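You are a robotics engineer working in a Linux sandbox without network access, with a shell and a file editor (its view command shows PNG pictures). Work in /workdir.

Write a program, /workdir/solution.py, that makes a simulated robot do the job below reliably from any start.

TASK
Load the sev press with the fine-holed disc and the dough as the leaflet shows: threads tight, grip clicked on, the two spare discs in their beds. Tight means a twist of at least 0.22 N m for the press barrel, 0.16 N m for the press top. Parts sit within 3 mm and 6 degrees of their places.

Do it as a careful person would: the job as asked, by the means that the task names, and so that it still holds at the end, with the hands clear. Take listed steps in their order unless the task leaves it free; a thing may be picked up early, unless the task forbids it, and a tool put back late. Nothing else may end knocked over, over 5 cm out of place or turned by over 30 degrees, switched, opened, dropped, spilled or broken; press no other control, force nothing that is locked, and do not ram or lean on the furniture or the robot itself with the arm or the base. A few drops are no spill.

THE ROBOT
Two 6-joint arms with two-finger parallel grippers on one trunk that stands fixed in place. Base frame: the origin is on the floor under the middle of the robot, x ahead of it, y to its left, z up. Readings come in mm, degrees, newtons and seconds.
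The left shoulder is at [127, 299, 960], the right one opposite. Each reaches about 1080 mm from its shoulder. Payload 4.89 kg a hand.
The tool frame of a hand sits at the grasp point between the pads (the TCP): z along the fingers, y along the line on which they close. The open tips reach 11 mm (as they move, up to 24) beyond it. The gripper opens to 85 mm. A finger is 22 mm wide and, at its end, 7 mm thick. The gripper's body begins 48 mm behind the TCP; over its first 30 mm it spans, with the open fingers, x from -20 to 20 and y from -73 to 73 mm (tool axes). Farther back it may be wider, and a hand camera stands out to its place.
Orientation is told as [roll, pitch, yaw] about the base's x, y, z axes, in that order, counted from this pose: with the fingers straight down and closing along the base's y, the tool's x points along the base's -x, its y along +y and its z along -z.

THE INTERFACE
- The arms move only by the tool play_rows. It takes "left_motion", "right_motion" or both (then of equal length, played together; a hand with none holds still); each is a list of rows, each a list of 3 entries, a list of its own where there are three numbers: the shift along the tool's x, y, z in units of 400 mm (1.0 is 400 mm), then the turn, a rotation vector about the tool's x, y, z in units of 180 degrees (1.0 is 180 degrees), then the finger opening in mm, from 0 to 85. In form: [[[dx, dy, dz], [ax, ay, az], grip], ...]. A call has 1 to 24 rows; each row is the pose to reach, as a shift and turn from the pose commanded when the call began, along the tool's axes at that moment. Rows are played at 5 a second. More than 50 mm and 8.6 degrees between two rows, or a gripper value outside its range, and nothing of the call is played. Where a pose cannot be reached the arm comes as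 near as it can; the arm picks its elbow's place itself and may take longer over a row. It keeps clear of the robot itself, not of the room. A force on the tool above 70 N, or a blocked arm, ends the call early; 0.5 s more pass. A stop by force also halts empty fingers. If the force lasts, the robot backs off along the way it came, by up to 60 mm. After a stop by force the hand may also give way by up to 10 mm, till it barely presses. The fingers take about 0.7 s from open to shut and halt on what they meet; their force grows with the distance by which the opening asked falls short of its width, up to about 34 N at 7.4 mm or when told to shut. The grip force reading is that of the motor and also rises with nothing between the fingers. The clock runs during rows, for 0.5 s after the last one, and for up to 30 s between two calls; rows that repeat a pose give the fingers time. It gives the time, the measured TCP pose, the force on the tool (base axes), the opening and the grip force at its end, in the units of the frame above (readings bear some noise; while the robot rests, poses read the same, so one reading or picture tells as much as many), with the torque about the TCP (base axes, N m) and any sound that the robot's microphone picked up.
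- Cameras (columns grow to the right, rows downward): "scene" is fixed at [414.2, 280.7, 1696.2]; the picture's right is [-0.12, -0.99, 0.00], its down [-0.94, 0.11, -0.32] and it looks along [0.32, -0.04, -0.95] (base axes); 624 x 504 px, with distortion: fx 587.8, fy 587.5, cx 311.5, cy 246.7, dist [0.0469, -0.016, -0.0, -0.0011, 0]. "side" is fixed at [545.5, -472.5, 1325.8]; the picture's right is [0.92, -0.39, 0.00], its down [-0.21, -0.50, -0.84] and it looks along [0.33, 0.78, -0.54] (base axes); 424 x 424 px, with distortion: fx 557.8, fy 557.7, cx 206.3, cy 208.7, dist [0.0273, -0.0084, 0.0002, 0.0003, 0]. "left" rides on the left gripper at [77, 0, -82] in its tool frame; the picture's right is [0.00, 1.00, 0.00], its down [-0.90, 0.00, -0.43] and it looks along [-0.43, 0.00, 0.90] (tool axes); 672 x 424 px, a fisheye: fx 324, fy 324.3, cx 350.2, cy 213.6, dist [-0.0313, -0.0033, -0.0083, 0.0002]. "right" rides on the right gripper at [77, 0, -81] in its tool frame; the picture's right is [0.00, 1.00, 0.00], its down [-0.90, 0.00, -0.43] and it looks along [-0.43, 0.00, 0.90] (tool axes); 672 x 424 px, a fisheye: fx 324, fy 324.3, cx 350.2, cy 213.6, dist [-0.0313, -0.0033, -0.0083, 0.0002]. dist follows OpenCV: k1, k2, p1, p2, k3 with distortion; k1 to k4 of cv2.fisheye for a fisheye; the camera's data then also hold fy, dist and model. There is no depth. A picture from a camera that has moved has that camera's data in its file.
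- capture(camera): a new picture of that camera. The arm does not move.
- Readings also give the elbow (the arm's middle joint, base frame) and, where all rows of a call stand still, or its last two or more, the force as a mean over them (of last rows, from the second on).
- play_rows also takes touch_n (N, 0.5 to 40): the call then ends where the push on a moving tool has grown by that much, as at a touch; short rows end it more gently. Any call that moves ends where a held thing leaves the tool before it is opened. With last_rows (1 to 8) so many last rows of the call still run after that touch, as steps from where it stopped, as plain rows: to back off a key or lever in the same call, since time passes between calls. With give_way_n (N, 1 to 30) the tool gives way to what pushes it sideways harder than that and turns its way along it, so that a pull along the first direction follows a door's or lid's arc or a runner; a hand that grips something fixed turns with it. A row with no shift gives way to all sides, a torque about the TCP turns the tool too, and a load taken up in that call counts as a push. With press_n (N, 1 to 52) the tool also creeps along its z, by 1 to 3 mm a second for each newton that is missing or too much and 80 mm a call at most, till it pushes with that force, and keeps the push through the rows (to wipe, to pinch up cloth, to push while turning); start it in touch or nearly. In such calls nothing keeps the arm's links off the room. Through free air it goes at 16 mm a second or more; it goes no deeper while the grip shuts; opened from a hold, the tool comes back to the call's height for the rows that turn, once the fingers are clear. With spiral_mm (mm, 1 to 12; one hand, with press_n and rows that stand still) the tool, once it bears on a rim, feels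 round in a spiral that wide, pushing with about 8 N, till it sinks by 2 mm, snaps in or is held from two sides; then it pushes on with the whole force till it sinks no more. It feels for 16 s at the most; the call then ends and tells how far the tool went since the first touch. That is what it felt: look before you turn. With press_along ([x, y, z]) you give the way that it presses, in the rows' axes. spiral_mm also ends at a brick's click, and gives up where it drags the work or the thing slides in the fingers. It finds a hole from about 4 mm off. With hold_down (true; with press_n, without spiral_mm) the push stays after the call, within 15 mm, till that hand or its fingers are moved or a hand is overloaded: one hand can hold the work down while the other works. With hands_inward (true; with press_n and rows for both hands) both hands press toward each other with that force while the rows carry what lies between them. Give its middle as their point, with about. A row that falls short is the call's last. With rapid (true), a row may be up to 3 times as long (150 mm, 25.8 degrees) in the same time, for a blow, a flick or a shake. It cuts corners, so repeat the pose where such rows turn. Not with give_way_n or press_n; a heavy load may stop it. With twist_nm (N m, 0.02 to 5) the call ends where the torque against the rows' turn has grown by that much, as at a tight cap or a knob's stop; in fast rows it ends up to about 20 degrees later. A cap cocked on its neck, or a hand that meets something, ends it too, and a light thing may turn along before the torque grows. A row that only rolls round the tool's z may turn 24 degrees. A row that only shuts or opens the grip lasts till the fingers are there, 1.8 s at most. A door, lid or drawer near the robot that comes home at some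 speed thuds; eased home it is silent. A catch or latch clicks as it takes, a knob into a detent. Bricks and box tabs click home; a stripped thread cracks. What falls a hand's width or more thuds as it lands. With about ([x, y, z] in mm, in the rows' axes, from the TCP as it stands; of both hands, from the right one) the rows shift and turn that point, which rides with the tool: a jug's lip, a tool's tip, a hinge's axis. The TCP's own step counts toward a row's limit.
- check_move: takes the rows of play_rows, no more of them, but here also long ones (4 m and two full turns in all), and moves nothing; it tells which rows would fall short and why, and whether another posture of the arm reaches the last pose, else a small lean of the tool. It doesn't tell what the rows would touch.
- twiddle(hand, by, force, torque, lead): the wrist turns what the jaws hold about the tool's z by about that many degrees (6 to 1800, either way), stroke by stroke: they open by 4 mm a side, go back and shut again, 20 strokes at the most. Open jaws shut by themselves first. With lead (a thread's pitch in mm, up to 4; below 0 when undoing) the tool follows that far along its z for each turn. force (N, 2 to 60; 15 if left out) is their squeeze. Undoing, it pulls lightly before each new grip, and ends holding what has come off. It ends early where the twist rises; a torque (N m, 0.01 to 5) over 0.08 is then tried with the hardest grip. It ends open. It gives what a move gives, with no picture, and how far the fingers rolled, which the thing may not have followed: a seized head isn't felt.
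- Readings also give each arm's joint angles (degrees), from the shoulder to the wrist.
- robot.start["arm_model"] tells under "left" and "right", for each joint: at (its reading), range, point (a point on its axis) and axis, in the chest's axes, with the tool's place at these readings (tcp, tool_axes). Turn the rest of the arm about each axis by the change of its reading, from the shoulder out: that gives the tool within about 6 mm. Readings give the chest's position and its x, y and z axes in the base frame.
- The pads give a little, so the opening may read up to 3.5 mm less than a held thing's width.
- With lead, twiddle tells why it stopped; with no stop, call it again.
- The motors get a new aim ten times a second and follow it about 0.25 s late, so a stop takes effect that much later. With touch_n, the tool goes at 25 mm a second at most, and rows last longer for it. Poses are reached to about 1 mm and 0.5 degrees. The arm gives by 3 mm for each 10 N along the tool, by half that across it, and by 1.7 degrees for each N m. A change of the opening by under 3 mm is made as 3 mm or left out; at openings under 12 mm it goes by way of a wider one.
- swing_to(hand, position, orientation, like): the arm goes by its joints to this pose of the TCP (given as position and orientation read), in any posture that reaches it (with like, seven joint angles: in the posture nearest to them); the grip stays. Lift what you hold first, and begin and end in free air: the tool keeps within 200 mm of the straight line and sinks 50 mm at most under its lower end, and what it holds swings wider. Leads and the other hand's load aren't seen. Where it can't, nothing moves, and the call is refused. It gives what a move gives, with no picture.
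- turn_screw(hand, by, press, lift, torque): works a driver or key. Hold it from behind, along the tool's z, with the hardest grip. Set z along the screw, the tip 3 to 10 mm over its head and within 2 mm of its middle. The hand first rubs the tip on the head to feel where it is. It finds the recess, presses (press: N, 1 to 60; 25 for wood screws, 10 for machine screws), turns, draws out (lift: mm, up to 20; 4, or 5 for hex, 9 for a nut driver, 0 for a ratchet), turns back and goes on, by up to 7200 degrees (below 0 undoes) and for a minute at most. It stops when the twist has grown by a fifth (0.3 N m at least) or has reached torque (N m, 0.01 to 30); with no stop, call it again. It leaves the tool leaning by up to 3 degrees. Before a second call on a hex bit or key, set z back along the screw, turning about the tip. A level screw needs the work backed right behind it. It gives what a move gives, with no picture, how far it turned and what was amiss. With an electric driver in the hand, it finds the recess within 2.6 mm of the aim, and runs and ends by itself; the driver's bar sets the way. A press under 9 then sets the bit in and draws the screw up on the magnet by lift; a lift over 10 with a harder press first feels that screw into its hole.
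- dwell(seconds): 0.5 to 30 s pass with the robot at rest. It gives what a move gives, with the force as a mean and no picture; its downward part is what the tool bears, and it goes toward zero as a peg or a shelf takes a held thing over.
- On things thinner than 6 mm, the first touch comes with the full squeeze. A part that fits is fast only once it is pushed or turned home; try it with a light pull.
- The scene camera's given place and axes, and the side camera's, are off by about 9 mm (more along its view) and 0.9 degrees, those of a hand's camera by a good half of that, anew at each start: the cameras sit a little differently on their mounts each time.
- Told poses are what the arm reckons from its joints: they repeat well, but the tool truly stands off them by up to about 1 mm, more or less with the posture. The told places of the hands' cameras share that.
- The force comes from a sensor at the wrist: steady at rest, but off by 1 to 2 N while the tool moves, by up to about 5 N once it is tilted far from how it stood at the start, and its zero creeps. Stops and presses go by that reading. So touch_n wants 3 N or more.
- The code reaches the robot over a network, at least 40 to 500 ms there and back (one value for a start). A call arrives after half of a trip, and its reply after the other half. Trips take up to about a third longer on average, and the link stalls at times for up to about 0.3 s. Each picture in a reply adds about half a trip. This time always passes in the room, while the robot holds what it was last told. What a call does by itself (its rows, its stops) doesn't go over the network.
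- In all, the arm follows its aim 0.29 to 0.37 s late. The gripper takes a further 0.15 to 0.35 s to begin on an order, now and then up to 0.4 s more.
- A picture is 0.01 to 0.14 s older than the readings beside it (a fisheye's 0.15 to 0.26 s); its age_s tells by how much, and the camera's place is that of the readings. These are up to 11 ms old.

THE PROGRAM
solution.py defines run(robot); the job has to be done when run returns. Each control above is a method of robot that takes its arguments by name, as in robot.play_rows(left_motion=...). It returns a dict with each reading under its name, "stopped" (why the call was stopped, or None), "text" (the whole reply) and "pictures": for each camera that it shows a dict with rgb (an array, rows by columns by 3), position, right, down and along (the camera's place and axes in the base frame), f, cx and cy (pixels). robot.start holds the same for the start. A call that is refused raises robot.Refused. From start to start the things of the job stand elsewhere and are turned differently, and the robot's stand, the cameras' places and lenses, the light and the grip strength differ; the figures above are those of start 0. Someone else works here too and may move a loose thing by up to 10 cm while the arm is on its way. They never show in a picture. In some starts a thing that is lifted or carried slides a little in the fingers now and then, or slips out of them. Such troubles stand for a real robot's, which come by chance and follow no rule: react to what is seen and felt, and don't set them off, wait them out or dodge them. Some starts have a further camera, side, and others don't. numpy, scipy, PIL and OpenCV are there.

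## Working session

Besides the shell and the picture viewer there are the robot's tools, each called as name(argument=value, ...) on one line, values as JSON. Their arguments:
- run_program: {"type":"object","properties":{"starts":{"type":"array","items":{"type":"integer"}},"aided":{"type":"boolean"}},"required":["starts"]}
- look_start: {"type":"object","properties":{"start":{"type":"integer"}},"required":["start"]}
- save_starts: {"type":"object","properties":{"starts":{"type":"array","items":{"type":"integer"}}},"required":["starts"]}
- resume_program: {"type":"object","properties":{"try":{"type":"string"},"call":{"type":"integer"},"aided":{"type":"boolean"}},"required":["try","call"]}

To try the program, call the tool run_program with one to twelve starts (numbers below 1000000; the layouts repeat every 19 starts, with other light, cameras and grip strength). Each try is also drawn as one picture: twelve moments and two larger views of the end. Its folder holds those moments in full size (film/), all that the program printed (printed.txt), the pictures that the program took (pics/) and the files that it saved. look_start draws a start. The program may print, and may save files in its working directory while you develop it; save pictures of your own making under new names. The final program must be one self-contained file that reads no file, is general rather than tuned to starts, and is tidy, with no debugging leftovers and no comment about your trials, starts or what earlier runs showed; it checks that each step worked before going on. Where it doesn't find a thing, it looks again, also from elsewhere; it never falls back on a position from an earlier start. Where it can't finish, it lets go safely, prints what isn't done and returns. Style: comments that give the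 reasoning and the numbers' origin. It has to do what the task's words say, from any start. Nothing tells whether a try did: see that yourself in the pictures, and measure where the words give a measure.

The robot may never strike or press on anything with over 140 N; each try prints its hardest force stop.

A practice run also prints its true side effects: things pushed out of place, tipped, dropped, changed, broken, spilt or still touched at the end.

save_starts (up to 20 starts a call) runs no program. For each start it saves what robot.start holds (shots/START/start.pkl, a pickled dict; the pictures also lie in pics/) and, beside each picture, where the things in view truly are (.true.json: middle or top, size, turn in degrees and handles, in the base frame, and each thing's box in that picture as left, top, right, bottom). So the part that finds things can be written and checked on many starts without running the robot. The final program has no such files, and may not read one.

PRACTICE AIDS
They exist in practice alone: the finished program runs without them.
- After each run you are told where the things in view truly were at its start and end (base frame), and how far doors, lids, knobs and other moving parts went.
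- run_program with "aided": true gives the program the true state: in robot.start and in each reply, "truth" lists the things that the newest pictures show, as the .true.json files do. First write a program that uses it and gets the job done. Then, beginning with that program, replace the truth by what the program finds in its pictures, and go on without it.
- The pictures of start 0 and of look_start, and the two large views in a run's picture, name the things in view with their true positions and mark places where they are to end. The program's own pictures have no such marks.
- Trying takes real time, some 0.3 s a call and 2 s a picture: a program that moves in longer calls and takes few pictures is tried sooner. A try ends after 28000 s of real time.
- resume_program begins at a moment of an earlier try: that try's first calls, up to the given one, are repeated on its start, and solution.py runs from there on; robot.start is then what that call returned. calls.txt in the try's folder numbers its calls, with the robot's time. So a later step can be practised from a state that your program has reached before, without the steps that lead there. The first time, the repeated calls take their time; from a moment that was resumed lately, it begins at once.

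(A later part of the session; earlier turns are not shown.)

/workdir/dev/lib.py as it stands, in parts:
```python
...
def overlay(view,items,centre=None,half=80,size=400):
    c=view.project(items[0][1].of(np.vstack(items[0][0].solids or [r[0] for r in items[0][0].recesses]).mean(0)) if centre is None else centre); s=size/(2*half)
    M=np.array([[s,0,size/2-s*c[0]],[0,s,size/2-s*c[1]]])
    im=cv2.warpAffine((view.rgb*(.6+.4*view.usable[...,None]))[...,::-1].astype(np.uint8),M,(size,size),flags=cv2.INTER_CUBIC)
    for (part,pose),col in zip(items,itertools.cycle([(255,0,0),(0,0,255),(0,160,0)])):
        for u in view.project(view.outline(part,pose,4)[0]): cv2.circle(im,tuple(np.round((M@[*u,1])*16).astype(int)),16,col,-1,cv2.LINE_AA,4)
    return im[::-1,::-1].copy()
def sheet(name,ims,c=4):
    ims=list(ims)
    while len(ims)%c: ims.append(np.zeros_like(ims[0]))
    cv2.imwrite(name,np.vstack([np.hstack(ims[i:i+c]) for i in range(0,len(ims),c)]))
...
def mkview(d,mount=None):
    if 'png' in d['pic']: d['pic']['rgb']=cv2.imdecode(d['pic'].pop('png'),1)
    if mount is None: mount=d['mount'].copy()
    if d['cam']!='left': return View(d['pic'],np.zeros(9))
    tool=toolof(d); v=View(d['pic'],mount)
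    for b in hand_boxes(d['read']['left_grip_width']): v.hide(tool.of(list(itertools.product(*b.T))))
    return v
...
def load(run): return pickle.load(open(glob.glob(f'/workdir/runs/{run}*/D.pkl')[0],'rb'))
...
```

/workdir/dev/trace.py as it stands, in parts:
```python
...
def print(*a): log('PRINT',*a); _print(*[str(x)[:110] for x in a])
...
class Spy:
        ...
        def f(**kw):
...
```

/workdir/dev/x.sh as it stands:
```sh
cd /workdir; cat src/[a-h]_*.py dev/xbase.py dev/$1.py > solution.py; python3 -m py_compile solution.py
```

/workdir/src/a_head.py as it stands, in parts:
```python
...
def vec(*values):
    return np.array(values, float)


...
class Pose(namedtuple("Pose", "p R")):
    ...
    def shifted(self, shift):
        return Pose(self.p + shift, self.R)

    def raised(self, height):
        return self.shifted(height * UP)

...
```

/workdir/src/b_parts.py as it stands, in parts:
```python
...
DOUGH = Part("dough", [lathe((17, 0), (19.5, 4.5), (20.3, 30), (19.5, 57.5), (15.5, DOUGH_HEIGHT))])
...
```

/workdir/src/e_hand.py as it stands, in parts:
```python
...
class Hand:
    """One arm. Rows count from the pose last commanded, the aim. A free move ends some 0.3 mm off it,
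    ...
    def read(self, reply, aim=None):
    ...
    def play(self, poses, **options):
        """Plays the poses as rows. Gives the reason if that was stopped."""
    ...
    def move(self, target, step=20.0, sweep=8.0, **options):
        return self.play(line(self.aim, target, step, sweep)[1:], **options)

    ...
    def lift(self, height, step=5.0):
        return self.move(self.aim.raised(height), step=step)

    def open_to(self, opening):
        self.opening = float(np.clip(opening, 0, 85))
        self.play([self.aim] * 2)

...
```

```bash
cd /workdir; cat runs/027_start27/printed.txt | tail -20; grep -n "open_to<grip" runs/027_start27/log.txt | tail -20 | cut -c1-160; echo; grep -n "open_to<grip" runs/027_start22/log.txt | tail -14 | cut -c1-160; echo; grep -n "open_to<grip" runs/027_start19/log.txt | tail -14 | cut -c1-160; ls runs/027_start27/pics | head; ls runs/027_start27/pics | wc -l
```

```text
dough into the barrel: the jaws missed the dough
dough into the barrel: not in place yet
dough into the barrel: the dough is not where it was
dough into the barrel: not in place yet
dough into the barrel: the dough is not where it was
dough into the barrel: not in place yet
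dough into the barrel: there is no room to take the dough
dough into the barrel: not in place yet
Not done: dough into the barrel; plunger onto the dough; top over the rod; top screwed tight; grip onto the ro
68:[44] open_to<grip [701.9 136.4 778.5] [ 0.   0.3 20. ] F [-0.1  0.7  0.3] T -0.03 w 48.0 29.9  
101:[65] open_to<grip [675.5 290.  778.9] [ 0.   0.1 -0.2] F [0.7 0.3 3.4] T -0.02 w 48.0 33.3  
133:[86] open_to<grip [716.9 442.7 769.5] [ 0.1  0.1 -0.1] F [ 0.4 -0.6  0. ] T 0.0 w 56.8 30.6  
163:[106] open_to<grip [688.6 213.7 778.7] [ 0.1 -0.1  0.1] F [-0.1  0.7  0. ] T -0.01 w 48.0 30.0  
195:[127] open_to<grip [924.5 241.6 775.5] [  0.2 -30.2  70.6] F [-1.   1.2 -0.8] T -0.09 w 50.0 30.1  
215:[142] open_to<grip [919.5 259.1 836. ] [-0.1  0.   0.2] F [0.7 0.2 0.3] T -0.02 w 49.6 30.4  
241:[160] open_to<grip [822.4 284.9 868.4] [ -0.1  -0.1 150.2] F [0.4 0.  0.4] T -0.02 w 50.0 28.4  
248:[167] open_to<grip [821.5 285.2 867.1] [  0.    0.1 150.1] F [ 0.1 -0.7 -0.9] T -0.01 w 50.0 29.9  
255:[174] open_to<grip [821.9 285.2 865.4] [ -0.1   0.1 150.2] F [-0.6  0.3 -1.2] T -0.01 w 49.6 29.5  
267:[186] open_to<grip [822.  285.5 864. ] [  0.3   0.2 149.9] F [0.4 0.1 0.1] T -0.04 w 49.2 30.0  
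275:[194] open_to<grip [822.2 285.8 863.1] [ -0.1  -0.1 149.8] F [ 0.3 -0.3 -0.6] T 0.0 w 48.8 33.3  
299:[212] open_to<grip [756.2  43.9 800.7] [-0.3  0.   0. ] F [ 0.1 -0.2  0.1] T -0.02 w 48.4 0.1  STOP stopped in row 2 (left hand): the held thing left the to
300:[213] open_to<grip [756.2  43.7 800.6] [-0.3  0.   0. ] F [-0.1 -0.3 -0.1] T -0.02 w 34.4 0.1  STOP stopped in row 2 (left hand): the held thing left the to
301:[214] open_to<grip [756.3  43.7 800.8] [-0.3  0.   0. ] F [-0.1 -0.2 -0.1] T -0.02 w 37.6 0.0  
302:[215] open_to<grip [756.3  43.7 800.9] [-0.3  0.   0. ] F [-0.1 -0.2  0.3] T -0.01 w 32.8 0.5  
303:[216] open_to<grip [756.3  43.7 800.9] [-0.3  0.   0. ] F [-0.2 -0.5 -0.1] T -0.02 w 36.8 0.0  
304:[217] open_to<grip [756.2  43.7 800.3] [-0.3  0.   0. ] F [-0.1 -0.3  0.2] T -0.01 w 32.0 1.3  STOP stopped in row 2 (left hand): the held thing left the to

215:[142] open_to<grip [720.8 460.1 835.9] [-0.2 -0.2 -0.1] F [0.7 0.3 0.4] T 0.01 w 50.0 30.8  
241:[160] open_to<grip [867.1 216.9 868.4] [  0.   -0.1 150. ] F [0.2 0.3 0.6] T 0.0 w 49.7 30.3  
248:[167] open_to<grip [866.9 216.7 867.2] [  0.    0.1 149.8] F [0.5 0.5 0.2] T 0.01 w 49.7 30.4  
255:[174] open_to<grip [866.7 217.  866.1] [ -0.1  -0.2 149.8] F [ 0.  -0.3 -0.1] T 0.01 w 50.0 30.9  
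262:[181] open_to<grip [866.9 216.6 864.6] [ -0.1  -0.3 149.8] F [ 0.2 -0.3  0.1] T 0.0 w 50.0 30.7  
271:[190] open_to<grip [866.7 216.4 863.2] [ -0.4   0.  149.8] F [0.  0.6 0. ] T 0.0 w 50.0 30.2  
300:[213] open_to<grip [622.  164.7 801.3] [ 0.1 -0.1  0. ] F [ 0.3 -0.1  0.6] T 0.0 w 38.5 0.8  
301:[214] open_to<grip [622.  164.7 801. ] [ 0.1 -0.1  0. ] F [-0.3  0.3  2.4] T 0.0 w 36.7 10.0  STOP stopped in row 2 (left hand): the held thing left the too
324:[231] open_to<grip [621.7 164.  801.4] [-0.1  0.   0.1] F [0.7 0.1 0.4] T 0.0 w 38.5 0.3  
325:[232] open_to<grip [621.5 164.7 801.3] [-0.1  0.   0. ] F [ 0.1 -0.3  0.2] T 0.01 w 33.5 0.1  STOP stopped in row 2 (left hand): the held thing left the too
326:[233] open_to<grip [621.5 164.7 801.4] [-0.1  0.   0. ] F [ 0.1  0.2 -0.1] T 0.0 w 38.2 0.0  
327:[234] open_to<grip [621.5 164.6 801.6] [-0.1  0.   0. ] F [0.2 0.1 0.4] T 0.0 w 32.4 1.4  
328:[235] open_to<grip [621.5 164.6 801.6] [-0.1  0.   0. ] F [0.2 0.2 0.1] T 0.01 w 36.4 0.0  
329:[236] open_to<grip [621.6 164.7 801.9] [-0.1  0.   0. ] F [0.6 0.4 0.9] T 0.01 w 32.0 1.9  

534:[352] open_to<grip [960.3 -12.9 803. ] [ -0.3 -29.7  -9.9] F [0.3 0.4 1.3] T 0.0 w 41.2 0.0  STOP stopped in row 2 (left hand): the held thing left the tool
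535:[353] open_to<grip [960.3 -12.8 802.5] [ -0.3 -29.7  -9.9] F [0.1 0.4 0.9] T 0.0 w 36.0 0.1  
536:[354] open_to<grip [960.5 -12.8 802.9] [ -0.3 -29.7  -9.9] F [0.1 0.4 0.8] T -0.01 w 38.0 0.1  
537:[355] open_to<grip [960.2 -12.8 803.3] [ -0.3 -29.6  -9.9] F [0.1 0.5 0.6] T -0.02 w 36.0 0.2  STOP stopped in row 2 (left hand): the held thing left the to
538:[356] open_to<grip [960.2 -12.8 803.5] [ -0.3 -29.6  -9.9] F [0.7 0.6 0.6] T -0.03 w 36.8 0.1  
539:[357] open_to<grip [960.2 -12.7 804.3] [ -0.3 -29.6  -9.9] F [0.7 0.6 2.1] T -0.04 w 32.8 2.1  
573:[381] open_to<grip [906.5 434.9 848.3] [-0.2  0.  -0.1] F [0.8 0.2 0.7] T 0.0 w 11.6 21.1  
605:[404] open_to<grip [810.4 423.5 767.7] [ 0.  -0.3  0.1] F [0.3 0.7 0.1] T 0.01 w 58.0 20.9  
634:[425] open_to<grip [868.  286.7 894.8] [  0.1  -0.2 149.9] F [0.8 0.3 0.3] T 0.01 w 58.0 21.6  
641:[432] open_to<grip [868.  286.8 893.2] [ -0.1   0.  150. ] F [1.4 0.9 0.6] T 0.01 w 58.0 20.6  
648:[439] open_to<grip [868.1 286.7 892.5] [ -0.1  -0.2 150. ] F [ 1.   0.2 -0.1] T 0.0 w 58.0 21.8  
655:[446] open_to<grip [868.2 286.6 890.7] [ -0.2   0.1 150. ] F [2.  1.8 0.1] T 0.01 w 57.6 21.0  
662:[453] open_to<grip [867.9 286.5 889.1] [ -0.3   0.  150. ] F [1.9 1.6 0.4] T 0.0 w 58.0 21.9  
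704:[489] open_to<grip [703.1   7.8 776.4] [-0.2 -0.2  0.1] F [ 0.8  0.5 -0.2] T 0.0 w 41.2 23.3  
000_left.json
000_left.png
000_right.json
000_right.png
000_scene.json
000_scene.png
000_side.json
000_side.png
005_left.json
005_left.png
130
```

```bash
cd /workdir; cat dev/lib.py; sed -n 305,345p runs/027_start27/log.txt | grep -E "capture|TRUE|locate" | cut -c1-200
```

```text
import glob,pickle,sys,json
for f in sorted(glob.glob('/workdir/src/[a-y]_*.py')): exec(compile(open(f).read(),f,'exec'))
np.set_printoptions(precision=2,suppress=True,linewidth=170)
def overlay(view,items,centre=None,half=80,size=400):
    c=view.project(items[0][1].of(np.vstack(items[0][0].solids or [r[0] for r in items[0][0].recesses]).mean(0)) if centre is None else centre); s=size/(2*half)
    M=np.array([[s,0,size/2-s*c[0]],[0,s,size/2-s*c[1]]])
    im=cv2.warpAffine((view.rgb*(.6+.4*view.usable[...,None]))[...,::-1].astype(np.uint8),M,(size,size),flags=cv2.INTER_CUBIC)
    for (part,pose),col in zip(items,itertools.cycle([(255,0,0),(0,0,255),(0,160,0)])):
        for u in view.project(view.outline(part,pose,4)[0]): cv2.circle(im,tuple(np.round((M@[*u,1])*16).astype(int)),16,col,-1,cv2.LINE_AA,4)
    return im[::-1,::-1].copy()
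def sheet(name,ims,c=4):
    ims=list(ims)
    while len(ims)%c: ims.append(np.zeros_like(ims[0]))
    cv2.imwrite(name,np.vstack([np.hstack(ims[i:i+c]) for i in range(0,len(ims),c)]))
def toolof(d):
    r=d['read']; return Pose(vec(*r['left_position']),Rotation.from_euler('xyz',r['left_orientation'],degrees=True).as_matrix()@FINGERS_DOWN)
def mount0(D): return np.r_[np.zeros(6),np.mean([toolof(d).of(CAMERA_PLACE)-d['pic']['position'] for d in D if d['cam']=='left'],0)]
def mkview(d,mount=None):
    if 'png' in d['pic']: d['pic']['rgb']=cv2.imdecode(d['pic'].pop('png'),1)
    if mount is None: mount=d['mount'].copy()
    if d['cam']!='left': return View(d['pic'],np.zeros(9))
    tool=toolof(d); v=View(d['pic'],mount)
    for b in hand_boxes(d['read']['left_grip_width']): v.hide(tool.of(list(itertools.product(*b.T))))
    return v
def tpose(t):
    if t['tilt']>45:
        R=turn(t['yaw']*UP)@turn(vec(0,90,0)); return Pose(vec(*t['centre'])-52.5*R[:,2],R)
    return upright([*t['centre'][:2],t['foot_top_z'][0]],t['yaw'])
def load(run): return pickle.load(open(glob.glob(f'/workdir/runs/{run}*/D.pkl')[0],'rb'))
def shapefit(sets,make,x,fr=SLIDE_SPIN):
    def cost(x):
        part=make(*x); r=[]
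        for vs,g in sets:
            p,m=fit(vs,part,g,fr,(2,2))
            for v in vs:
                X,n=v.outline(part,p); u=v.project(X); mi,h=v.nearest_edges(u,n,2.5); k=(sample(v.usable,u[None])[0]>.99); r+=list(np.where(h>5,mi,2)[k])
        return np.mean(np.log1p((np.array(r)/.5)**2))
    x=np.array(x,float); best=cost(x); b0=best
    for st in (.8,.4,.2,.1):
        for _ in range(3):
            for i in range(len(x)):
                for s in (st,-st):
                    y=x.copy(); y[i]+=s; c=cost(y)
                    if c<best: best,x=c,y; break
    print(x,round(b0,3),round(best,3)); return x
def loadk(k): return pickle.load(open(glob.glob(f'/workdir/runs/01[78]_start{k}/D.pkl')[0],'rb'))
def alltruth(D):
    T={}
    for d in D: T.update(d['truth'])
    return T

PARTS={p.name:p for p in [STAND,*DISCS.values(),RING,BARREL,DOUGH,PLUNGER,TOP,GRIP]}
TN={'ring':'six-sided ring','barrel':'press barrel','dough':'potato dough roll','top':'press top','grip':'wooden palm grip','stand':'sev press stand'}
[221] capture #35 look<look_at
[224] capture #36 look<look_at
[227] capture #37 look<look_at
[230] capture #38 look<take
   > locate [1] dough <[756.   43.7 739.4] y-0.0 t0.0> -> (<[755.8  45.8 739.4] y-0.0 t0.0> 0.57) 0.0s
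[234] capture #39 look<look_at
[237] capture #40 look<look_at
[240] capture #41 look<look_at
[243] capture #42 look<overview
[246] capture #43 look<overview
```

```bash
cd /workdir; cat > tmp/v.py <<'E'
exec(open('dev/lib.py').read())
D=load('027_start27')
ims=[]
for i in (34,38):
    d=D[i]; v=mkview(d); ims.append(overlay(v,[],centre=vec(756,43.7,780),half=70,size=450)); print(d['truth'].get('potato dough roll'))
sheet('tmp/a.png',ims,2)
E
python3 tmp/v.py; ls runs/027_start27/pics | tail -80 | grep png | tr '\n' ' '
```

```text
{'name': 'potato dough roll', 'centre': [756.0, 44.0, 770.0], 'size': [41.0, 39.0, 60.0], 'yaw': 19.0, 'tilt': 0, 'foot_top_z': [740.0, 800.0]}
{'name': 'potato dough roll', 'centre': [756.0, 43.0, 770.0], 'size': [41.0, 39.0, 60.0], 'yaw': 19.0, 'tilt': 0, 'foot_top_z': [740.0, 800.0]}
124_left.png 128_left.png 137_left.png 145_left.png 148_left.png 152_left.png 162_left.png 169_left.png 178_left.png 184_left.png 188_left.png 241_left.png 244_left.png 247_left.png 261_left.png 265_left.png 268_left.png 271_left.png 275_left.png 278_left.png 282_left.png 285_left.png 288_left.png 291_left.png 294_left.png 299_left.png 303_left.png 306_left.png 309_left.png 312_left.png 316_left.png 319_left.png 322_left.png 325_left.png 328_left.png 332_left.png 335_left.png 339_left.png 342_left.png 345_left.png 
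```

View /workdir/tmp/a.png

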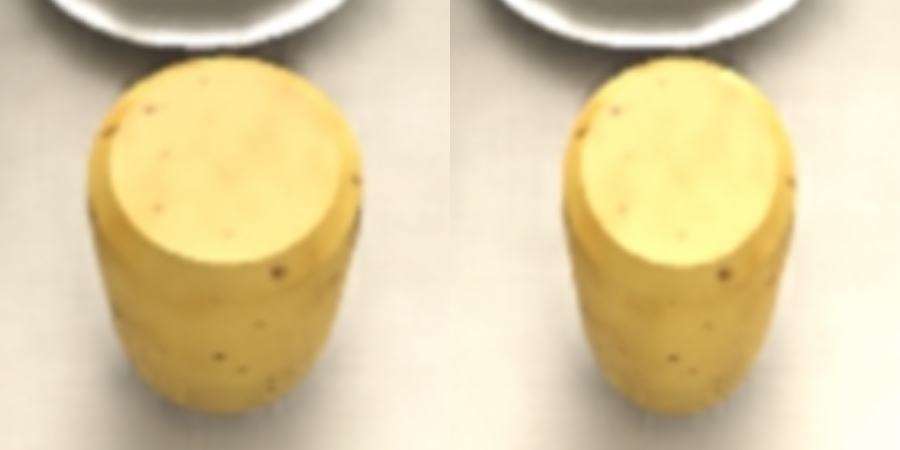

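```bash
cd /workdir; grep -c "held thing left" runs/027_*/log.txt runs/019_*/log.txt
cat > dev/xbase.py <<'E'
np.set_printoptions(precision=1,suppress=True,linewidth=250)
_read=Hand.read
def _r(self,reply,aim=None):
    self.reply=reply; _read(self,reply,aim)
Hand.read=_r
def tr(robot,names=('potato dough roll','plunger','wooden palm grip'),cam='left'):
    T={t['name']:t for t in robot.capture(camera=cam).get('truth') or []}
    return [(T[n]['centre']) if n in T else None for n in names]
def st(h): return 't%.1f %s F%s w%.1f %.1f %s %s'%(h.reply['time'],h.pose.p,h.force,h.width,h.squeeze,h.reply.get('heard') or '',(h.reply.get('stopped') or '')[:70])
E
cat > dev/x4.py <<'E'
def run(robot):
    h=Hand(robot,'left'); print(st(h))
    h.open_to(38.5); print(h.reply['text'][:900]); print(st(h))
    robot.capture(camera='left')
    h.open_to(33.5); print(st(h))
    h.open_to(57); print(st(h)); robot.capture(camera='left')
E
sh dev/x.sh x4
```

```text
runs/027_start19/log.txt:2
runs/027_start22/log.txt:2
runs/027_start27/log.txt:3
runs/027_start30/log.txt:2
runs/027_start31/log.txt:0
runs/027_start37/log.txt:0
runs/019_start20/log.txt:0
runs/019_start24/log.txt:0
runs/019_start27/log.txt:0
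```

resume_program(try="027_start27", call=211, aided=true)

```text
start 27: the program ran to its end; ended at 462 s after 5 calls; force stops 0; side effects: sev dough broken; picture: runs/028_start27/film.png
truly, at the start (base frame, mm): sev press stand middle [812.0, 225.0, 754.0], turned -100.0 degrees; six-sided ring middle [716.0, 443.0, 749.0], turned 10.0 degrees; fine-holed disc middle [689.0, 213.0, 761.0], turned -80.0 degrees; potato dough roll middle [756.0, 44.0, 770.0], turned 19.0 degrees; plunger middle [917.0, 410.0, 795.0], turned 60.0 degrees; star disc middle [702.0, 137.0, 761.0], turned -80.0 degrees; slotted disc middle [675.0, 290.0, 761.0], turned -80.0 degrees; press barrel middle [930.0, 260.0, 765.0], turned 70.0 degrees; press top middle [810.0, 409.0, 753.0], turned -175.0 degrees; wooden palm grip middle [658.0, -7.0, 759.0], turned -165.0 degrees; disc board middle [689.0, 213.0, 750.0], turned -80.0 degrees; steel saucer middle [857.0, 50.0, 745.0], turned 180.0 degrees; folded blue t-shirt middle [825.0, -178.0, 771.0], turned -89.0 degrees; folded blue t-shirt middle [823.0, -175.0, 750.0], turned -91.0 degrees
truly, at the end (base frame, mm): sev press stand middle [812.0, 225.0, 754.0], turned -100.0 degrees; six-sided ring middle [823.0, 285.0, 770.0], turned 16.0 degrees; fine-holed disc middle [823.0, 286.0, 766.0], turned -60.0 degrees; potato dough roll middle [756.0, 43.0, 770.0], turned 19.0 degrees; plunger middle [917.0, 410.0, 795.0], turned 60.0 degrees; star disc middle [811.0, 219.0, 765.0], turned -100.0 degrees; slotted disc middle [800.0, 157.0, 765.0], turned -99.0 degrees; press barrel middle [823.0, 285.0, 820.0], turned -132.0 degrees; press top middle [810.0, 409.0, 753.0], turned -175.0 degrees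; wooden palm grip middle [658.0, -7.0, 759.0], turned -165.0 degrees; steel saucer middle [857.0, 50.0, 745.0], turned 180.0 degrees; disc board middle [689.0, 213.0, 750.0], turned -80.0 degrees; folded blue t-shirt middle [823.0, -175.0, 750.0], turned -91.0 degrees; folded blue t-shirt middle [825.0, -178.0, 771.0], turned -89.0 degrees; sev press leaflet middle [1071.0, 240.0, 873.0], turned -90.0 degrees; orange t-shirt middle [1064.0, -161.0, 773.0], its own corners (two of the hem, then the upper outer ends) [[985.0, -168.0, 741.0], [1057.0, -156.0, 741.0], [1115.0, -260.0, 741.0], [1010.0, -85.0, 741.0]], the middle of its top edge [1149.0, -184.0, 745.0], 20% lying open
t455.1 [756.3  43.8 800.6] F[0.  0.  0.4] w56.8 0.0  
time: 457.2
left_position: [756.3, 43.8, 800.6]
left_orientation: [-0.3, 0.0, 0.0]
left_ft_force: [0.1, -0.2, 0.1]
left_mean force: [0.1, -0.29, 0.24]
left_wrist_torque: [0.04, 0.02, -0.02]
left_grip_width: 48.4
left_grip_force: 0.1
left_joint angles: [18.5, 51.5, 0.0, 66.2, 117.8, 89.7, 18.5]
left_elbow: [373.0, 308.0, 1225.0]
right_position: [480.2, -329.6, 1080.0]
right_orientation: [0.1, 0.0, -0.1]
right_ft_force: [-0.3, -0.2, -0.1]
right_mean force: [-0.45, -0.32, -0.14]
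right_wrist_torque: [0.03, -0.03, 0.0]
right_grip_width: 85.2
right_grip_force: 0.1
right_joint angles: [-6.1, -10.8, 0.0, 109.0, 98.1, 89.9, -6.0]
right_elbow: [-19.0, -405.0, 1377.2]
left joints allow a turn about the tool's z of: [190.0, -150.0]
chest position: [-0.0, 0.0, 959.9]
chest axes: [[1.0, 0.0, 0.0], [0.0, 1.0, 0.0], [0.0, 0.0, 1.0]]
stopped in row 2 (left hand): the held thing left the tool; the command
t457.2 [756.3  43.8 800.6] F[ 0.1 -0.2  0.1] w48.4 0.1  stopped in row 2 (left hand): the held thing left the tool; the comman
t459.8 [756.4  43.7 800.5] F[ 0.  -0.9 -0.8] w33.6 0.1  stopped in row 2 (left hand): the held thing left the tool; the comman
t461.6 [756.3  43.7 800.6] F[ 0.2 -0.6 -0.6] w56.8 0.1
```

```bash
cd /workdir; cat > dev/x4.py <<'E'
def run(robot):
    h=Hand(robot,'left')
    def seq(*ws):
        out=[]
        for w in ws:
            t=h.reply['time']; h.open_to(w); out.append('%.1f>%.1f/%.1f(%.1fs)%s'%(w,h.width,h.squeeze,h.reply['time']-t,' STOP' if h.stopped else ''))
        print(' '.join(out))
    for last in (36,35.5,35,34.5,34,34,33.5,33,32.5,32):
        seq(last+9.3,last+6.2,last+3.1,last)
    h.open_to(57); robot.capture(camera='left')
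E
sh dev/x.sh x4
```

```text
(no output)
```

resume_program(try="027_start27", call=211)

```text
start 27: the program ran to its end; ended at 526 s after 42 calls; force stops 0; side effects: sev dough broken; picture: runs/029_start27/film.png
truly, at the start (base frame, mm): sev press stand middle [812.0, 225.0, 754.0], turned -100.0 degrees; six-sided ring middle [716.0, 443.0, 749.0], turned 10.0 degrees; fine-holed disc middle [689.0, 213.0, 761.0], turned -80.0 degrees; potato dough roll middle [756.0, 44.0, 770.0], turned 19.0 degrees; plunger middle [917.0, 410.0, 795.0], turned 60.0 degrees; star disc middle [702.0, 137.0, 761.0], turned -80.0 degrees; slotted disc middle [675.0, 290.0, 761.0], turned -80.0 degrees; press barrel middle [930.0, 260.0, 765.0], turned 70.0 degrees; press top middle [810.0, 409.0, 753.0], turned -175.0 degrees; wooden palm grip middle [658.0, -7.0, 759.0], turned -165.0 degrees; disc board middle [689.0, 213.0, 750.0], turned -80.0 degrees; steel saucer middle [857.0, 50.0, 745.0], turned 180.0 degrees; folded blue t-shirt middle [825.0, -178.0, 771.0], turned -89.0 degrees; folded blue t-shirt middle [823.0, -175.0, 750.0], turned -91.0 degrees
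truly, at the end (base frame, mm): sev press stand middle [812.0, 225.0, 754.0], turned -100.0 degrees; six-sided ring middle [823.0, 285.0, 770.0], turned 16.0 degrees; potato dough roll middle [756.0, 43.0, 770.0], turned 19.0 degrees; plunger middle [917.0, 410.0, 795.0], turned 60.0 degrees; star disc middle [811.0, 219.0, 765.0], turned -100.0 degrees; slotted disc middle [800.0, 157.0, 765.0], turned -99.0 degrees; press barrel middle [823.0, 285.0, 820.0], turned -132.0 degrees; press top middle [810.0, 409.0, 753.0], turned -175.0 degrees; wooden palm grip middle [658.0, -7.0, 759.0], turned -165.0 degrees; steel saucer middle [857.0, 50.0, 745.0], turned 180.0 degrees; disc board middle [689.0, 213.0, 750.0], turned -80.0 degrees; folded blue t-shirt middle [823.0, -175.0, 750.0], turned -91.0 degrees; folded blue t-shirt middle [825.0, -178.0, 771.0], turned -89.0 degrees; sev press leaflet middle [1071.0, 240.0, 873.0], turned -90.0 degrees; orange t-shirt middle [1064.0, -161.0, 773.0], its own corners (two of the hem, then the upper outer ends) [[985.0, -168.0, 741.0], [1057.0, -156.0, 741.0], [1115.0, -260.0, 741.0], [1010.0, -85.0, 741.0]], the middle of its top edge [1149.0, -184.0, 745.0], 20% lying open
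45.3>46.0/0.1(1.7s) 42.2>42.0/0.1(2.0s) 39.1>39.2/0.8(2.0s) 36.0>36.8/2.2(1.5s)
44.8>44.4/0.0(1.7s) 41.7>41.6/0.0(2.0s) 38.6>38.8/0.9(2.0s) 35.5>36.0/3.0(1.7s)
44.3>44.8/0.1(1.7s) 41.2>41.6/0.0(1.4s) 38.1>38.4/1.0(2.1s) 35.0>35.6/3.2(1.5s)
43.8>44.4/0.2(1.7s) 40.7>41.2/0.1(2.0s) 37.6>37.6/1.5(1.4s) 34.5>35.2/3.5(1.5s)
43.3>44.0/0.1(1.8s) 40.2>40.8/0.0(2.0s) 37.1>37.6/1.3(1.7s) 34.0>34.8/4.3(1.5s)
43.3>43.6/0.1(1.7s) 40.2>40.8/0.8(1.3s) 37.1>37.6/1.4(1.7s) 34.0>34.8/3.5(1.8s)
42.8>42.4/0.0(1.7s) 39.7>39.6/0.4(1.3s) 36.6>37.2/1.8(1.5s) 33.5>34.8/4.9(1.6s)
42.3>42.4/0.0(1.7s) 39.2>48.8/0.1(1.8s) STOP 36.1>36.8/2.5(1.5s) 33.0>34.4/4.8(1.9s)
41.8>42.0/0.1(1.7s) 38.7>48.8/0.0(1.9s) STOP 35.6>36.0/2.8(1.3s) 32.5>34.0/6.3(1.7s)
41.3>41.6/0.1(1.7s) 38.2>38.4/1.4(2.0s) 35.1>36.0/2.7(1.6s) 32.0>32.8/2.3(2.2s)
```

```bash
cd /workdir
python3 - <<'E'
import glob,json
S=set()
for f in glob.glob('shots/*/pics/*scene.true.json'):
    t=json.load(open(f)); t=t if isinstance(t,list) else t.get('things',t)
    for x in t:
        if 'dough' in x['name']: S.add(tuple(x['size']))
print(S)
E
cat > dev/x4.py <<'E'
def run(robot):
    h=Hand(robot,'left'); home=h.pose
    def seq(*ws):
        out=[]
        for w in ws:
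            h.open_to(w); out.append('%.1f>%.1f/%.1f%s'%(w,h.width,h.squeeze,' STOP' if h.stopped else ''))
            if h.stopped: break
        print(' '.join(out)); return h.stopped
    for last in (34.5,35,35.5,36,36.5,37,37.5):
        if seq(last+9.3,last+6.2,last+3.1,last): continue
        h.lift(10); a=st(h)
        h.play([home.raised(10).shifted(vec(x,0,0)) for x in (-28,-56,-56,-28,0,0)]+[home.raised(z) for z in (30,50,50,30,10,10)])
        print(a,'|',st(h),tr(robot,('potato dough roll',)))
        h.move(home,step=3); h.open_to(50)
    h.open_to(57)
E
sh dev/x.sh x4
```

```text
{(41.0, 39.0, 60.0)}
```

resume_program(try="027_start27", call=211, aided=true)

```text
start 27: the program ran to its end; ended at 546 s after 53 calls; force stops 0; side effects: sev dough broken; picture: runs/030_start27/film.png
truly, at the start (base frame, mm): sev press stand middle [812.0, 225.0, 754.0], turned -100.0 degrees; six-sided ring middle [716.0, 443.0, 749.0], turned 10.0 degrees; fine-holed disc middle [689.0, 213.0, 761.0], turned -80.0 degrees; potato dough roll middle [756.0, 44.0, 770.0], turned 19.0 degrees; plunger middle [917.0, 410.0, 795.0], turned 60.0 degrees; star disc middle [702.0, 137.0, 761.0], turned -80.0 degrees; slotted disc middle [675.0, 290.0, 761.0], turned -80.0 degrees; press barrel middle [930.0, 260.0, 765.0], turned 70.0 degrees; press top middle [810.0, 409.0, 753.0], turned -175.0 degrees; wooden palm grip middle [658.0, -7.0, 759.0], turned -165.0 degrees; disc board middle [689.0, 213.0, 750.0], turned -80.0 degrees; steel saucer middle [857.0, 50.0, 745.0], turned 180.0 degrees; folded blue t-shirt middle [825.0, -178.0, 771.0], turned -89.0 degrees; folded blue t-shirt middle [823.0, -175.0, 750.0], turned -91.0 degrees
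truly, at the end (base frame, mm): sev press stand middle [812.0, 225.0, 754.0], turned -100.0 degrees; six-sided ring middle [823.0, 285.0, 770.0], turned 16.0 degrees; potato dough roll middle [706.0, 43.0, 759.0], turned 90.0 degrees; plunger middle [917.0, 410.0, 795.0], turned 60.0 degrees; star disc middle [811.0, 219.0, 765.0], turned -100.0 degrees; slotted disc middle [800.0, 157.0, 765.0], turned -99.0 degrees; press barrel middle [823.0, 285.0, 820.0], turned -132.0 degrees; press top middle [810.0, 409.0, 753.0], turned -175.0 degrees; wooden palm grip middle [658.0, -7.0, 759.0], turned -165.0 degrees; steel saucer middle [857.0, 50.0, 745.0], turned 180.0 degrees; disc board middle [689.0, 213.0, 750.0], turned -80.0 degrees; folded blue t-shirt middle [823.0, -175.0, 750.0], turned -91.0 degrees; folded blue t-shirt middle [825.0, -178.0, 771.0], turned -89.0 degrees; sev press leaflet middle [1071.0, 240.0, 873.0], turned -90.0 degrees; orange t-shirt middle [1064.0, -161.0, 773.0], its own corners (two of the hem, then the upper outer ends) [[985.0, -168.0, 741.0], [1057.0, -156.0, 741.0], [1115.0, -260.0, 741.0], [1010.0, -85.0, 741.0]], the middle of its top edge [1149.0, -184.0, 745.0], 20% lying open
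43.8>44.0/0.1 40.7>40.8/0.3 37.6>47.6/0.6 STOP
44.3>44.0/0.0 41.2>41.2/0.0 38.1>38.4/0.7 35.0>35.2/2.7
t469.5 [755.8  43.8 810.1] F[-0.2 -0.2 -1.6] w35.2 3.1   | t472.8 [756.6  43.6 810.4] F[-0.1 -0.4 -0.6] w35.2 2.8   [[757.0, 43.0, 779.0]]
44.8>45.2/0.0 41.7>42.0/0.0 38.6>37.2/1.0 35.5>36.0/0.0 STOP
45.3>45.2/0.1 42.2>42.0/0.1 39.1>39.2/0.1 36.0>36.4/0.2
t491.2 [756.5  43.4 810.2] F[-0.1  0.3 -0.7] w36.0 0.5   | t494.5 [756.4  43.6 810.9] F[-0.3  0.3 -0.2] w36.0 0.0   [[706.0, 43.0, 759.0]]
45.8>46.0/0.0 42.7>43.2/0.0 39.6>40.0/0.1 36.5>36.0/0.0
t505.5 [756.2  43.7 810.7] F[-0.3 -0.1 -0.9] w36.0 0.1   | t508.8 [756.3  43.8 810.4] F[ 0.1 -0.9 -0.5] w36.0 0.1   [[706.0, 43.0, 759.0]]
46.3>46.0/0.1 43.2>43.2/0.0 40.1>40.0/0.1 37.0>37.2/0.1
t520.7 [756.2  43.8 810.2] F[-0.1 -0.5 -0.7] w37.2 0.0   | t524.0 [756.4  43.8 810.2] F[-0.4 -1.1 -1. ] w37.2 0.0   [[706.0, 43.0, 759.0]]
46.8>47.2/0.0 43.7>44.0/0.1 40.6>41.2/0.0 37.5>37.2/0.0
t536.6 [756.2  43.8 810.5] F[-0.3 -0.5 -0.8] w37.2 0.0   | t539.9 [756.   43.9 810.8] F[ 0.4 -0.7  0.1] w37.2 0.0   [[706.0, 43.0, 759.0]]
```

```bash
cd /workdir; grep -n -B4 -A3 "held thing left" runs/027_start30/log.txt | cut -c1-190; grep "check_hold" runs/027_start{27,22,19,37}/log.txt | cut -c6-190 | sed 's/  */ /g; s/\/log.txt: > check_hold ->//' | head -40
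```

```text
114-[73] take<fetch [734.5 257.1 782.5] [-0.1  0.   0. ] F [-0.4 -0.9  0.5] T 0.0 w 62.9 0.1  
115-[74] take<fetch [734.9 256.9 778.1] [-0.1  0.   0. ] F [ 0.4 -0.5 -0.1] T 0.01 w 62.9 0.1  
116-[75] open_to<grip [734.9 257.  778.2] [-0.1  0.   0. ] F [-0.1 -0.8 -0.1] T -0.01 w 48.4 31.1  
117-[76] lift<take [734.5 256.8 790. ] [-0.1  0.   0. ] F [ 0.2 -0.5 -1.1] T -0.01 w 48.4 31.6  
118:[77] travel<carry [857.9 219.6 813.9] [  0.    0.3 -28.2] F [-0.1 -0.9 -0.1] T -0.01 w 37.1 0.1  STOP stopped in row 9 (left hand): the held thing left the tool; the commanded pose is no
119:PRINT slotted disc into its bed: the hand did not arrive (stopped in row 9 (left hand): the held thing left the tool; the commanded pose is now the measured one)
120-[78] open_to<release [857.8 219.6 813.9] [  0.    0.3 -28.2] F [ 0.4 -0.5 -0.4] T 0.0 w 49.3 0.0  
121-[79] travel<look_at [857.8 219.9 810.5] [ -0.1   0.3 -60.2] F [-0.9 -0.8 -0.3] T -0.01 w 85.3 0.1  
122-[80] look<look_at [857.8 219.9 810.6] [ -0.1   0.3 -60.2] F [-0.7 -0.6 -0.2] T 0.0 w 85.3 0.1  
027_start27 (<[810.6 218.5 794.4] y-39.6 t0.3> <[810.6 218. 794.2] y-39.6 t0.6> 1.00) 0.0s
027_start27 (<[800.2 157. 793.9] y-99.6 t0.3> <[800.3 156.7 794. ] y-99.6 t0.8> 1.00) 0.0s
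027_start27 (<[822. 285. 789.7] y20.0 t0.0> <[822.1 284.9 789.2] y20.0 t0.4> 0.94) 0.0s
027_start27 (<[822.1 285.2 805.4] y0.2 t0.4> <[821.4 283.9 806.3] y0.2 t0.7> 0.90) 0.0s
027_start27 (<[919.8 259.7 760.9] y59.8 t0.0> <[919.4 258.9 761.3] y59.8 t0.2> 0.76) 0.0s
027_start27 (<[822.2 285.9 801.9] y-0.0 t0.1> <[821.7 285.7 802.4] y-0.0 t0.2> 0.82) 0.0s
027_start22 (<[829.7 273.8 795.3] y2.9 t0.1> <[829.4 273.7 795.4] y2.9 t0.2> 1.00) 0.0s
027_start22 (<[796.4 325.3 794.2] y-57.1 t0.2> <[795.3 324.5 796.5] y-57.1 t1.9> 0.86) 0.0s
027_start22 (<[866.9 216.2 790.4] y63.0 t0.1> <[867.6 217. 789.8] y63.0 t0.5> 0.89) 0.0s
027_start22 (<[866.8 216.8 806.2] y-17.2 t0.1> <[867.8 217.1 805.7] y-17.2 t1.0> 0.95) 0.0s
027_start22 (<[720.3 459.8 761.8] y-0.1 t0.2> <[720.2 460.1 763.2] y-0.1 t0.4> 1.00) 0.0s
027_start22 (<[867.8 217.2 802.1] y3.0 t0.2> <[867.6 216.9 802.5] y3.0 t0.3> 0.88) 0.0s
027_start19 (<[844.6 223. 793.9] y9.8 t0.1> <[844.5 222.9 793.5] y9.8 t2.4> 0.95) 0.0s
027_start19 (<[822.8 163.7 793.7] y69.8 t0.3> <[823.6 163.5 793.5] y69.8 t0.4> 0.93) 0.0s
027_start19 (<[867.6 286.3 789.6] y69.8 t0.1> <[867.9 286.6 789.2] y69.8 t0.4> 0.89) 0.0s
027_start19 (<[867.7 286.4 805.5] y10.1 t0.3> <[867.4 286.7 806.7] y10.1 t1.4> 0.92) 0.0s
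027_start19 (<[719.5 419.8 760.5] y119.8 t0.3> <[720.2 418.1 761. ] y119.8 t0.6> 0.79) 0.0s
027_start19 (<[868.8 286.4 802.2] y9.7 t0.1> <[868.5 286.4 802.5] y9.7 t0.1> 0.88) 0.0s
027_start19 (<[868. 286.5 890.4] y10.0 t0.2> <[870.6 286.5 891.5] y9.9 t9.0> 0.43) 0.0s
027_start19 (<[868.5 286.4 890.3] y9.8 t0.2> <[868.9 286.4 890.7] y9.8 t0.4> 0.95) 0.0s
027_start19 (<[868. 285.1 950.8] y9.9 t0.0> <[867.8 285.1 951.3] y9.9 t0.4> 0.92) 0.0s
027_start19 (<[867.8 286.3 951.7] y10.0 t0.2> <[868. 286.2 952.3] y10.0 t1.2> 0.97) 0.0s
027_start37 (<[890.6 234.7 794.2] y-35.1 t0.1> <[890.6 234.1 794.4] y-35.1 t0.5> 1.00) 0.0s
027_start37 (<[883.8 172.9 794.7] y-95.2 t0.2> <[883.7 172.5 793.7] y-95.2 t0.6> 1.00) 0.0s
027_start37 (<[895.5 302.6 790.4] y84.8 t0.2> <[896. 302.5 789.5] y84.8 t0.3> 0.77) 0.0s
027_start37 (<[895.4 302.9 805.7] y-14.6 t0.1> <[895.3 302.5 806.1] y-14.6 t0.3> 1.00) 0.0s
027_start37 (<[839.9 459.8 761.4] y0.0 t0.2> <[839. 459.3 762.3] y0.0 t1.2> 0.99) 0.0s
027_start37 (<[895.8 302.7 801.7] y4.9 t0.2> <[895.2 302.2 802.7] y4.9 t0.2> 0.90) 0.0s
027_start37 (<[896. 302.2 891.3] y5.1 t0.1> <[896.3 302.1 890.8] y5.1 t0.6> 0.53) 0.0s
027_start37 (<[896.4 301.7 891.1] y5.1 t0.2> <[896.1 301.3 891.7] y5.1 t1.2> 0.92) 0.0s
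027_start37 (<[894.8 302.1 951.9] y5.1 t0.3> <[894.3 301.8 952.5] y5.1 t0.6> 0.91) 0.0s
027_start37 (<[895.8 302. 952.6] y-54.7 t0.1> <[895.3 301.6 952.8] y-54.7 t0.5> 1.00) 0.0s
```

```bash
cd /workdir; cat > dev/x4.py <<'E'
def run(robot):
    h=Hand(robot,'left'); home=h.pose
    def go(w,mode):
        h.opening=w; t=h.reply['time']
        if mode=='two': h.play([home]*2)
        if mode=='one': h.play([home])
        if mode=='mov': h.play([home.raised(.4 if w>40 else -.4)])
        if mode=='long': h.play([home]*12)
        s='%.1f/%.1f'%(h.width,h.squeeze)
        if h.stopped or abs(h.width-w)>1.2:
            s+='(%.1fs)'%(h.reply['time']-t)+('STOP'+h.stopped[14:17] if h.stopped else '')
            for _ in range(2): h.read(robot.dwell(seconds=0.5)); s+='>%.1f/%.1f'%(h.width,h.squeeze)
        return s
    for mode in ('two','one','long','mov'):
        print(mode,' | '.join(go(42.2,mode)+' '+go(38.6,mode) for _ in range(10)))
    h.open_to(57)
E
sh dev/x.sh x4
```

```text
(no output)
```

resume_program(try="027_start27", call=211)

```text
start 27: the program ran to its end; ended at 640 s after 87 calls; force stops 0; side effects: none; picture: runs/031_start27/film.png
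truly, at the start (base frame, mm): sev press stand middle [812.0, 225.0, 754.0], turned -100.0 degrees; six-sided ring middle [716.0, 443.0, 749.0], turned 10.0 degrees; fine-holed disc middle [689.0, 213.0, 761.0], turned -80.0 degrees; potato dough roll middle [756.0, 44.0, 770.0], turned 19.0 degrees; plunger middle [917.0, 410.0, 795.0], turned 60.0 degrees; star disc middle [702.0, 137.0, 761.0], turned -80.0 degrees; slotted disc middle [675.0, 290.0, 761.0], turned -80.0 degrees; press barrel middle [930.0, 260.0, 765.0], turned 70.0 degrees; press top middle [810.0, 409.0, 753.0], turned -175.0 degrees; wooden palm grip middle [658.0, -7.0, 759.0], turned -165.0 degrees; disc board middle [689.0, 213.0, 750.0], turned -80.0 degrees; steel saucer middle [857.0, 50.0, 745.0], turned 180.0 degrees; folded blue t-shirt middle [825.0, -178.0, 771.0], turned -89.0 degrees; folded blue t-shirt middle [823.0, -175.0, 750.0], turned -91.0 degrees
truly, at the end (base frame, mm): sev press stand middle [812.0, 225.0, 754.0], turned -100.0 degrees; six-sided ring middle [823.0, 285.0, 770.0], turned 16.0 degrees; potato dough roll middle [756.0, 44.0, 770.0], turned 19.0 degrees; plunger middle [917.0, 410.0, 795.0], turned 60.0 degrees; star disc middle [811.0, 219.0, 765.0], turned -100.0 degrees; slotted disc middle [800.0, 157.0, 765.0], turned -99.0 degrees; press barrel middle [823.0, 285.0, 820.0], turned -132.0 degrees; press top middle [810.0, 409.0, 753.0], turned -175.0 degrees; wooden palm grip middle [658.0, -7.0, 759.0], turned -165.0 degrees; steel saucer middle [857.0, 50.0, 745.0], turned 180.0 degrees; disc board middle [689.0, 213.0, 750.0], turned -80.0 degrees; folded blue t-shirt middle [823.0, -175.0, 750.0], turned -91.0 degrees; folded blue t-shirt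 middle [825.0, -178.0, 771.0], turned -89.0 degrees; sev press leaflet middle [1071.0, 240.0, 873.0], turned -90.0 degrees; orange t-shirt middle [1064.0, -161.0, 773.0], its own corners (two of the hem, then the upper outer ends) [[985.0, -168.0, 741.0], [1057.0, -156.0, 741.0], [1115.0, -260.0, 741.0], [1010.0, -85.0, 741.0]], the middle of its top edge [1149.0, -184.0, 745.0], 20% lying open
two 42.0/0.1 39.6/3.2(2.1s)STOP 2 >38.8/0.9>38.8/0.4 | 42.8/0.0 39.2/0.9 | 42.0/0.0 40.0/3.1(1.9s)STOP 2 >40.0/3.6>38.8/1.0 | 42.0/0.0 39.2/0.9 | 42.0/0.1 47.6/1.7(1.8s)STOP 2 >35.2/0.0>39.2/0.5 | 42.0/0.0 39.2/0.1 | 42.0/0.0 39.2/0.1 | 42.4/0.0 38.4/0.4 | 42.4/0.2 38.4/0.9 | 42.4/0.1 38.8/0.7
one 42.8/0.1 38.8/0.2 | 41.6/0.1 38.8/0.6 | 42.0/0.2 39.2/0.2 | 42.0/0.0 39.2/0.6 | 42.0/0.0 39.2/0.2 | 42.4/0.0 38.4/0.1 | 42.4/0.0 38.8/0.4 | 42.4/0.1 38.8/0.0 | 42.8/0.1 38.8/0.3 | 42.0/0.1 39.2/0.5
long 42.0/0.0 39.2/0.1 | 42.0/0.1 39.2/0.2 | 42.4/0.0 38.4/0.4 | 42.4/0.1 38.8/0.0 | 42.4/0.2 38.8/0.1 | 42.8/0.0 38.8/0.3 | 42.0/0.2 39.2/0.8 | 42.0/0.0 39.2/0.8 | 42.0/0.0 39.2/0.1 | 42.4/0.0 38.4/0.4
mov 42.4/0.1 38.8/0.6 | 42.8/0.1 38.8/0.7 | 42.0/0.3 39.2/0.2 | 42.0/0.0 39.2/0.3 | 42.0/0.1 39.2/0.3 | 42.4/0.1 38.4/0.4 | 42.4/0.1 38.8/0.6 | 42.8/0.1 38.8/0.4 | 41.6/0.1 38.8/0.3 | 42.0/0.0 39.2/0.2
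```

```bash
cd /workdir
cat > dev/x4.py <<'E'
def run(robot):
    h=Hand(robot,'left'); home=h.pose
    for last in (36,36,35.5,35.5,35.5,35,35,35,36.5,37,34.5,34.5):
        h.open_to(42); h.open_to(last); s='%.1f>%.1f/%.1f%s'%(last,h.width,h.squeeze,' STOP' if h.stopped else ''); f=h.force[2]
        if not h.stopped:
            h.play([home.raised(z) for z in (3,6,6,6,6,6)]); s+=' up %.1f/%.1f dF %.1f%s %s'%(h.width,h.squeeze,h.reply['left_mean force'][2]-f if 'left_mean force' in h.reply else 9,' STOP' if h.stopped else '',tr(robot,('potato dough roll',)))
            h.move(home,step=3)
        print(s)
    h.open_to(57)
E
sh dev/x.sh x4
```

```text
(no output)
```

resume_program(try="027_start27", call=211, aided=true)

```text
start 27: the program ran to its end; ended at 533 s after 52 calls; force stops 0; side effects: sev dough broken; picture: runs/032_start27/film.png
truly, at the start (base frame, mm): sev press stand middle [812.0, 225.0, 754.0], turned -100.0 degrees; six-sided ring middle [716.0, 443.0, 749.0], turned 10.0 degrees; fine-holed disc middle [689.0, 213.0, 761.0], turned -80.0 degrees; potato dough roll middle [756.0, 44.0, 770.0], turned 19.0 degrees; plunger middle [917.0, 410.0, 795.0], turned 60.0 degrees; star disc middle [702.0, 137.0, 761.0], turned -80.0 degrees; slotted disc middle [675.0, 290.0, 761.0], turned -80.0 degrees; press barrel middle [930.0, 260.0, 765.0], turned 70.0 degrees; press top middle [810.0, 409.0, 753.0], turned -175.0 degrees; wooden palm grip middle [658.0, -7.0, 759.0], turned -165.0 degrees; disc board middle [689.0, 213.0, 750.0], turned -80.0 degrees; steel saucer middle [857.0, 50.0, 745.0], turned 180.0 degrees; folded blue t-shirt middle [825.0, -178.0, 771.0], turned -89.0 degrees; folded blue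 t-shirt middle [823.0, -175.0, 750.0], turned -91.0 degrees
truly, at the end (base frame, mm): sev press stand middle [812.0, 225.0, 754.0], turned -100.0 degrees; six-sided ring middle [823.0, 285.0, 770.0], turned 16.0 degrees; potato dough roll middle [756.0, 44.0, 770.0], turned 20.0 degrees; plunger middle [917.0, 410.0, 795.0], turned 60.0 degrees; star disc middle [811.0, 219.0, 765.0], turned -100.0 degrees; slotted disc middle [800.0, 157.0, 765.0], turned -99.0 degrees; press barrel middle [823.0, 285.0, 820.0], turned -132.0 degrees; press top middle [810.0, 409.0, 753.0], turned -175.0 degrees; wooden palm grip middle [658.0, -7.0, 759.0], turned -165.0 degrees; steel saucer middle [857.0, 50.0, 745.0], turned 180.0 degrees; disc board middle [689.0, 213.0, 750.0], turned -80.0 degrees; folded blue t-shirt middle [823.0, -175.0, 750.0], turned -91.0 degrees; folded blue t-shirt middle [825.0, -178.0, 771.0], turned -89.0 degrees; sev press leaflet middle [1071.0, 240.0, 873.0], turned -90.0 degrees; orange t-shirt middle [1064.0, -161.0, 773.0], its own corners (two of the hem, then the upper outer ends) [[985.0, -168.0, 741.0], [1057.0, -156.0, 741.0], [1115.0, -260.0, 741.0], [1010.0, -85.0, 741.0]], the middle of its top edge [1149.0, -184.0, 745.0], 20% lying open
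36.0>36.8/2.4 up 36.8/2.3 dF -3.4 [[756.0, 44.0, 775.0]]
36.0>46.0/0.0 STOP
35.5>36.4/2.7 up 36.4/2.5 dF -2.6 [[756.0, 44.0, 776.0]]
35.5>36.4/2.9 up 36.4/2.6 dF -3.0 [[756.0, 44.0, 775.0]]
35.5>36.4/0.2 STOP
35.0>30.0/14.2 STOP
35.0>35.2/0.2 up 35.2/0.1 dF -1.7 [[756.0, 44.0, 770.0]]
35.0>35.2/0.4 up 35.2/0.2 dF -1.5 [[756.0, 44.0, 770.0]]
36.5>36.4/0.0 up 36.4/0.1 dF 0.1 [[756.0, 44.0, 770.0]]
37.0>37.2/0.1 up 37.2/0.1 dF -0.7 [[756.0, 44.0, 770.0]]
34.5>34.8/0.7 up 34.4/0.8 dF -1.9 [[756.0, 44.0, 773.0]]
34.5>34.8/0.4 up 34.8/0.7 dF -1.3 [[755.0, 44.0, 770.0]]
```

```bash
cd /workdir; cat > dev/x4.py <<'E'
def run(robot):
    h=Hand(robot,'left'); home=h.pose
    def go(w,mode):
        h.opening=w; t=h.reply['time']
        h.play([home]*{'one':1,'two':2,'long':12}[mode])
        s='%.1f/%.1f'%(h.width,h.squeeze)
        if h.stopped or abs(h.width-w)>1.5:
            s+='(%.1fs)'%(h.reply['time']-t)+('STOP'+h.stopped[14:17] if h.stopped else '')
            for _ in range(3): h.read(robot.dwell(seconds=0.5)); s+='>%.1f/%.1f'%(h.width,h.squeeze)
        elif w<40:
            h.read(robot.dwell(seconds=0.5)); s+='>%.1f/%.1f'%(h.width,h.squeeze)
        return s if w<40 else ''
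    for mode in ('one','one','long','two'):
        print(mode,' | '.join(go(42.2,'one')+go(36.5,mode) for _ in range(10)))
    h.open_to(57)
E
sh dev/x.sh x4
```

```text
(no output)
```

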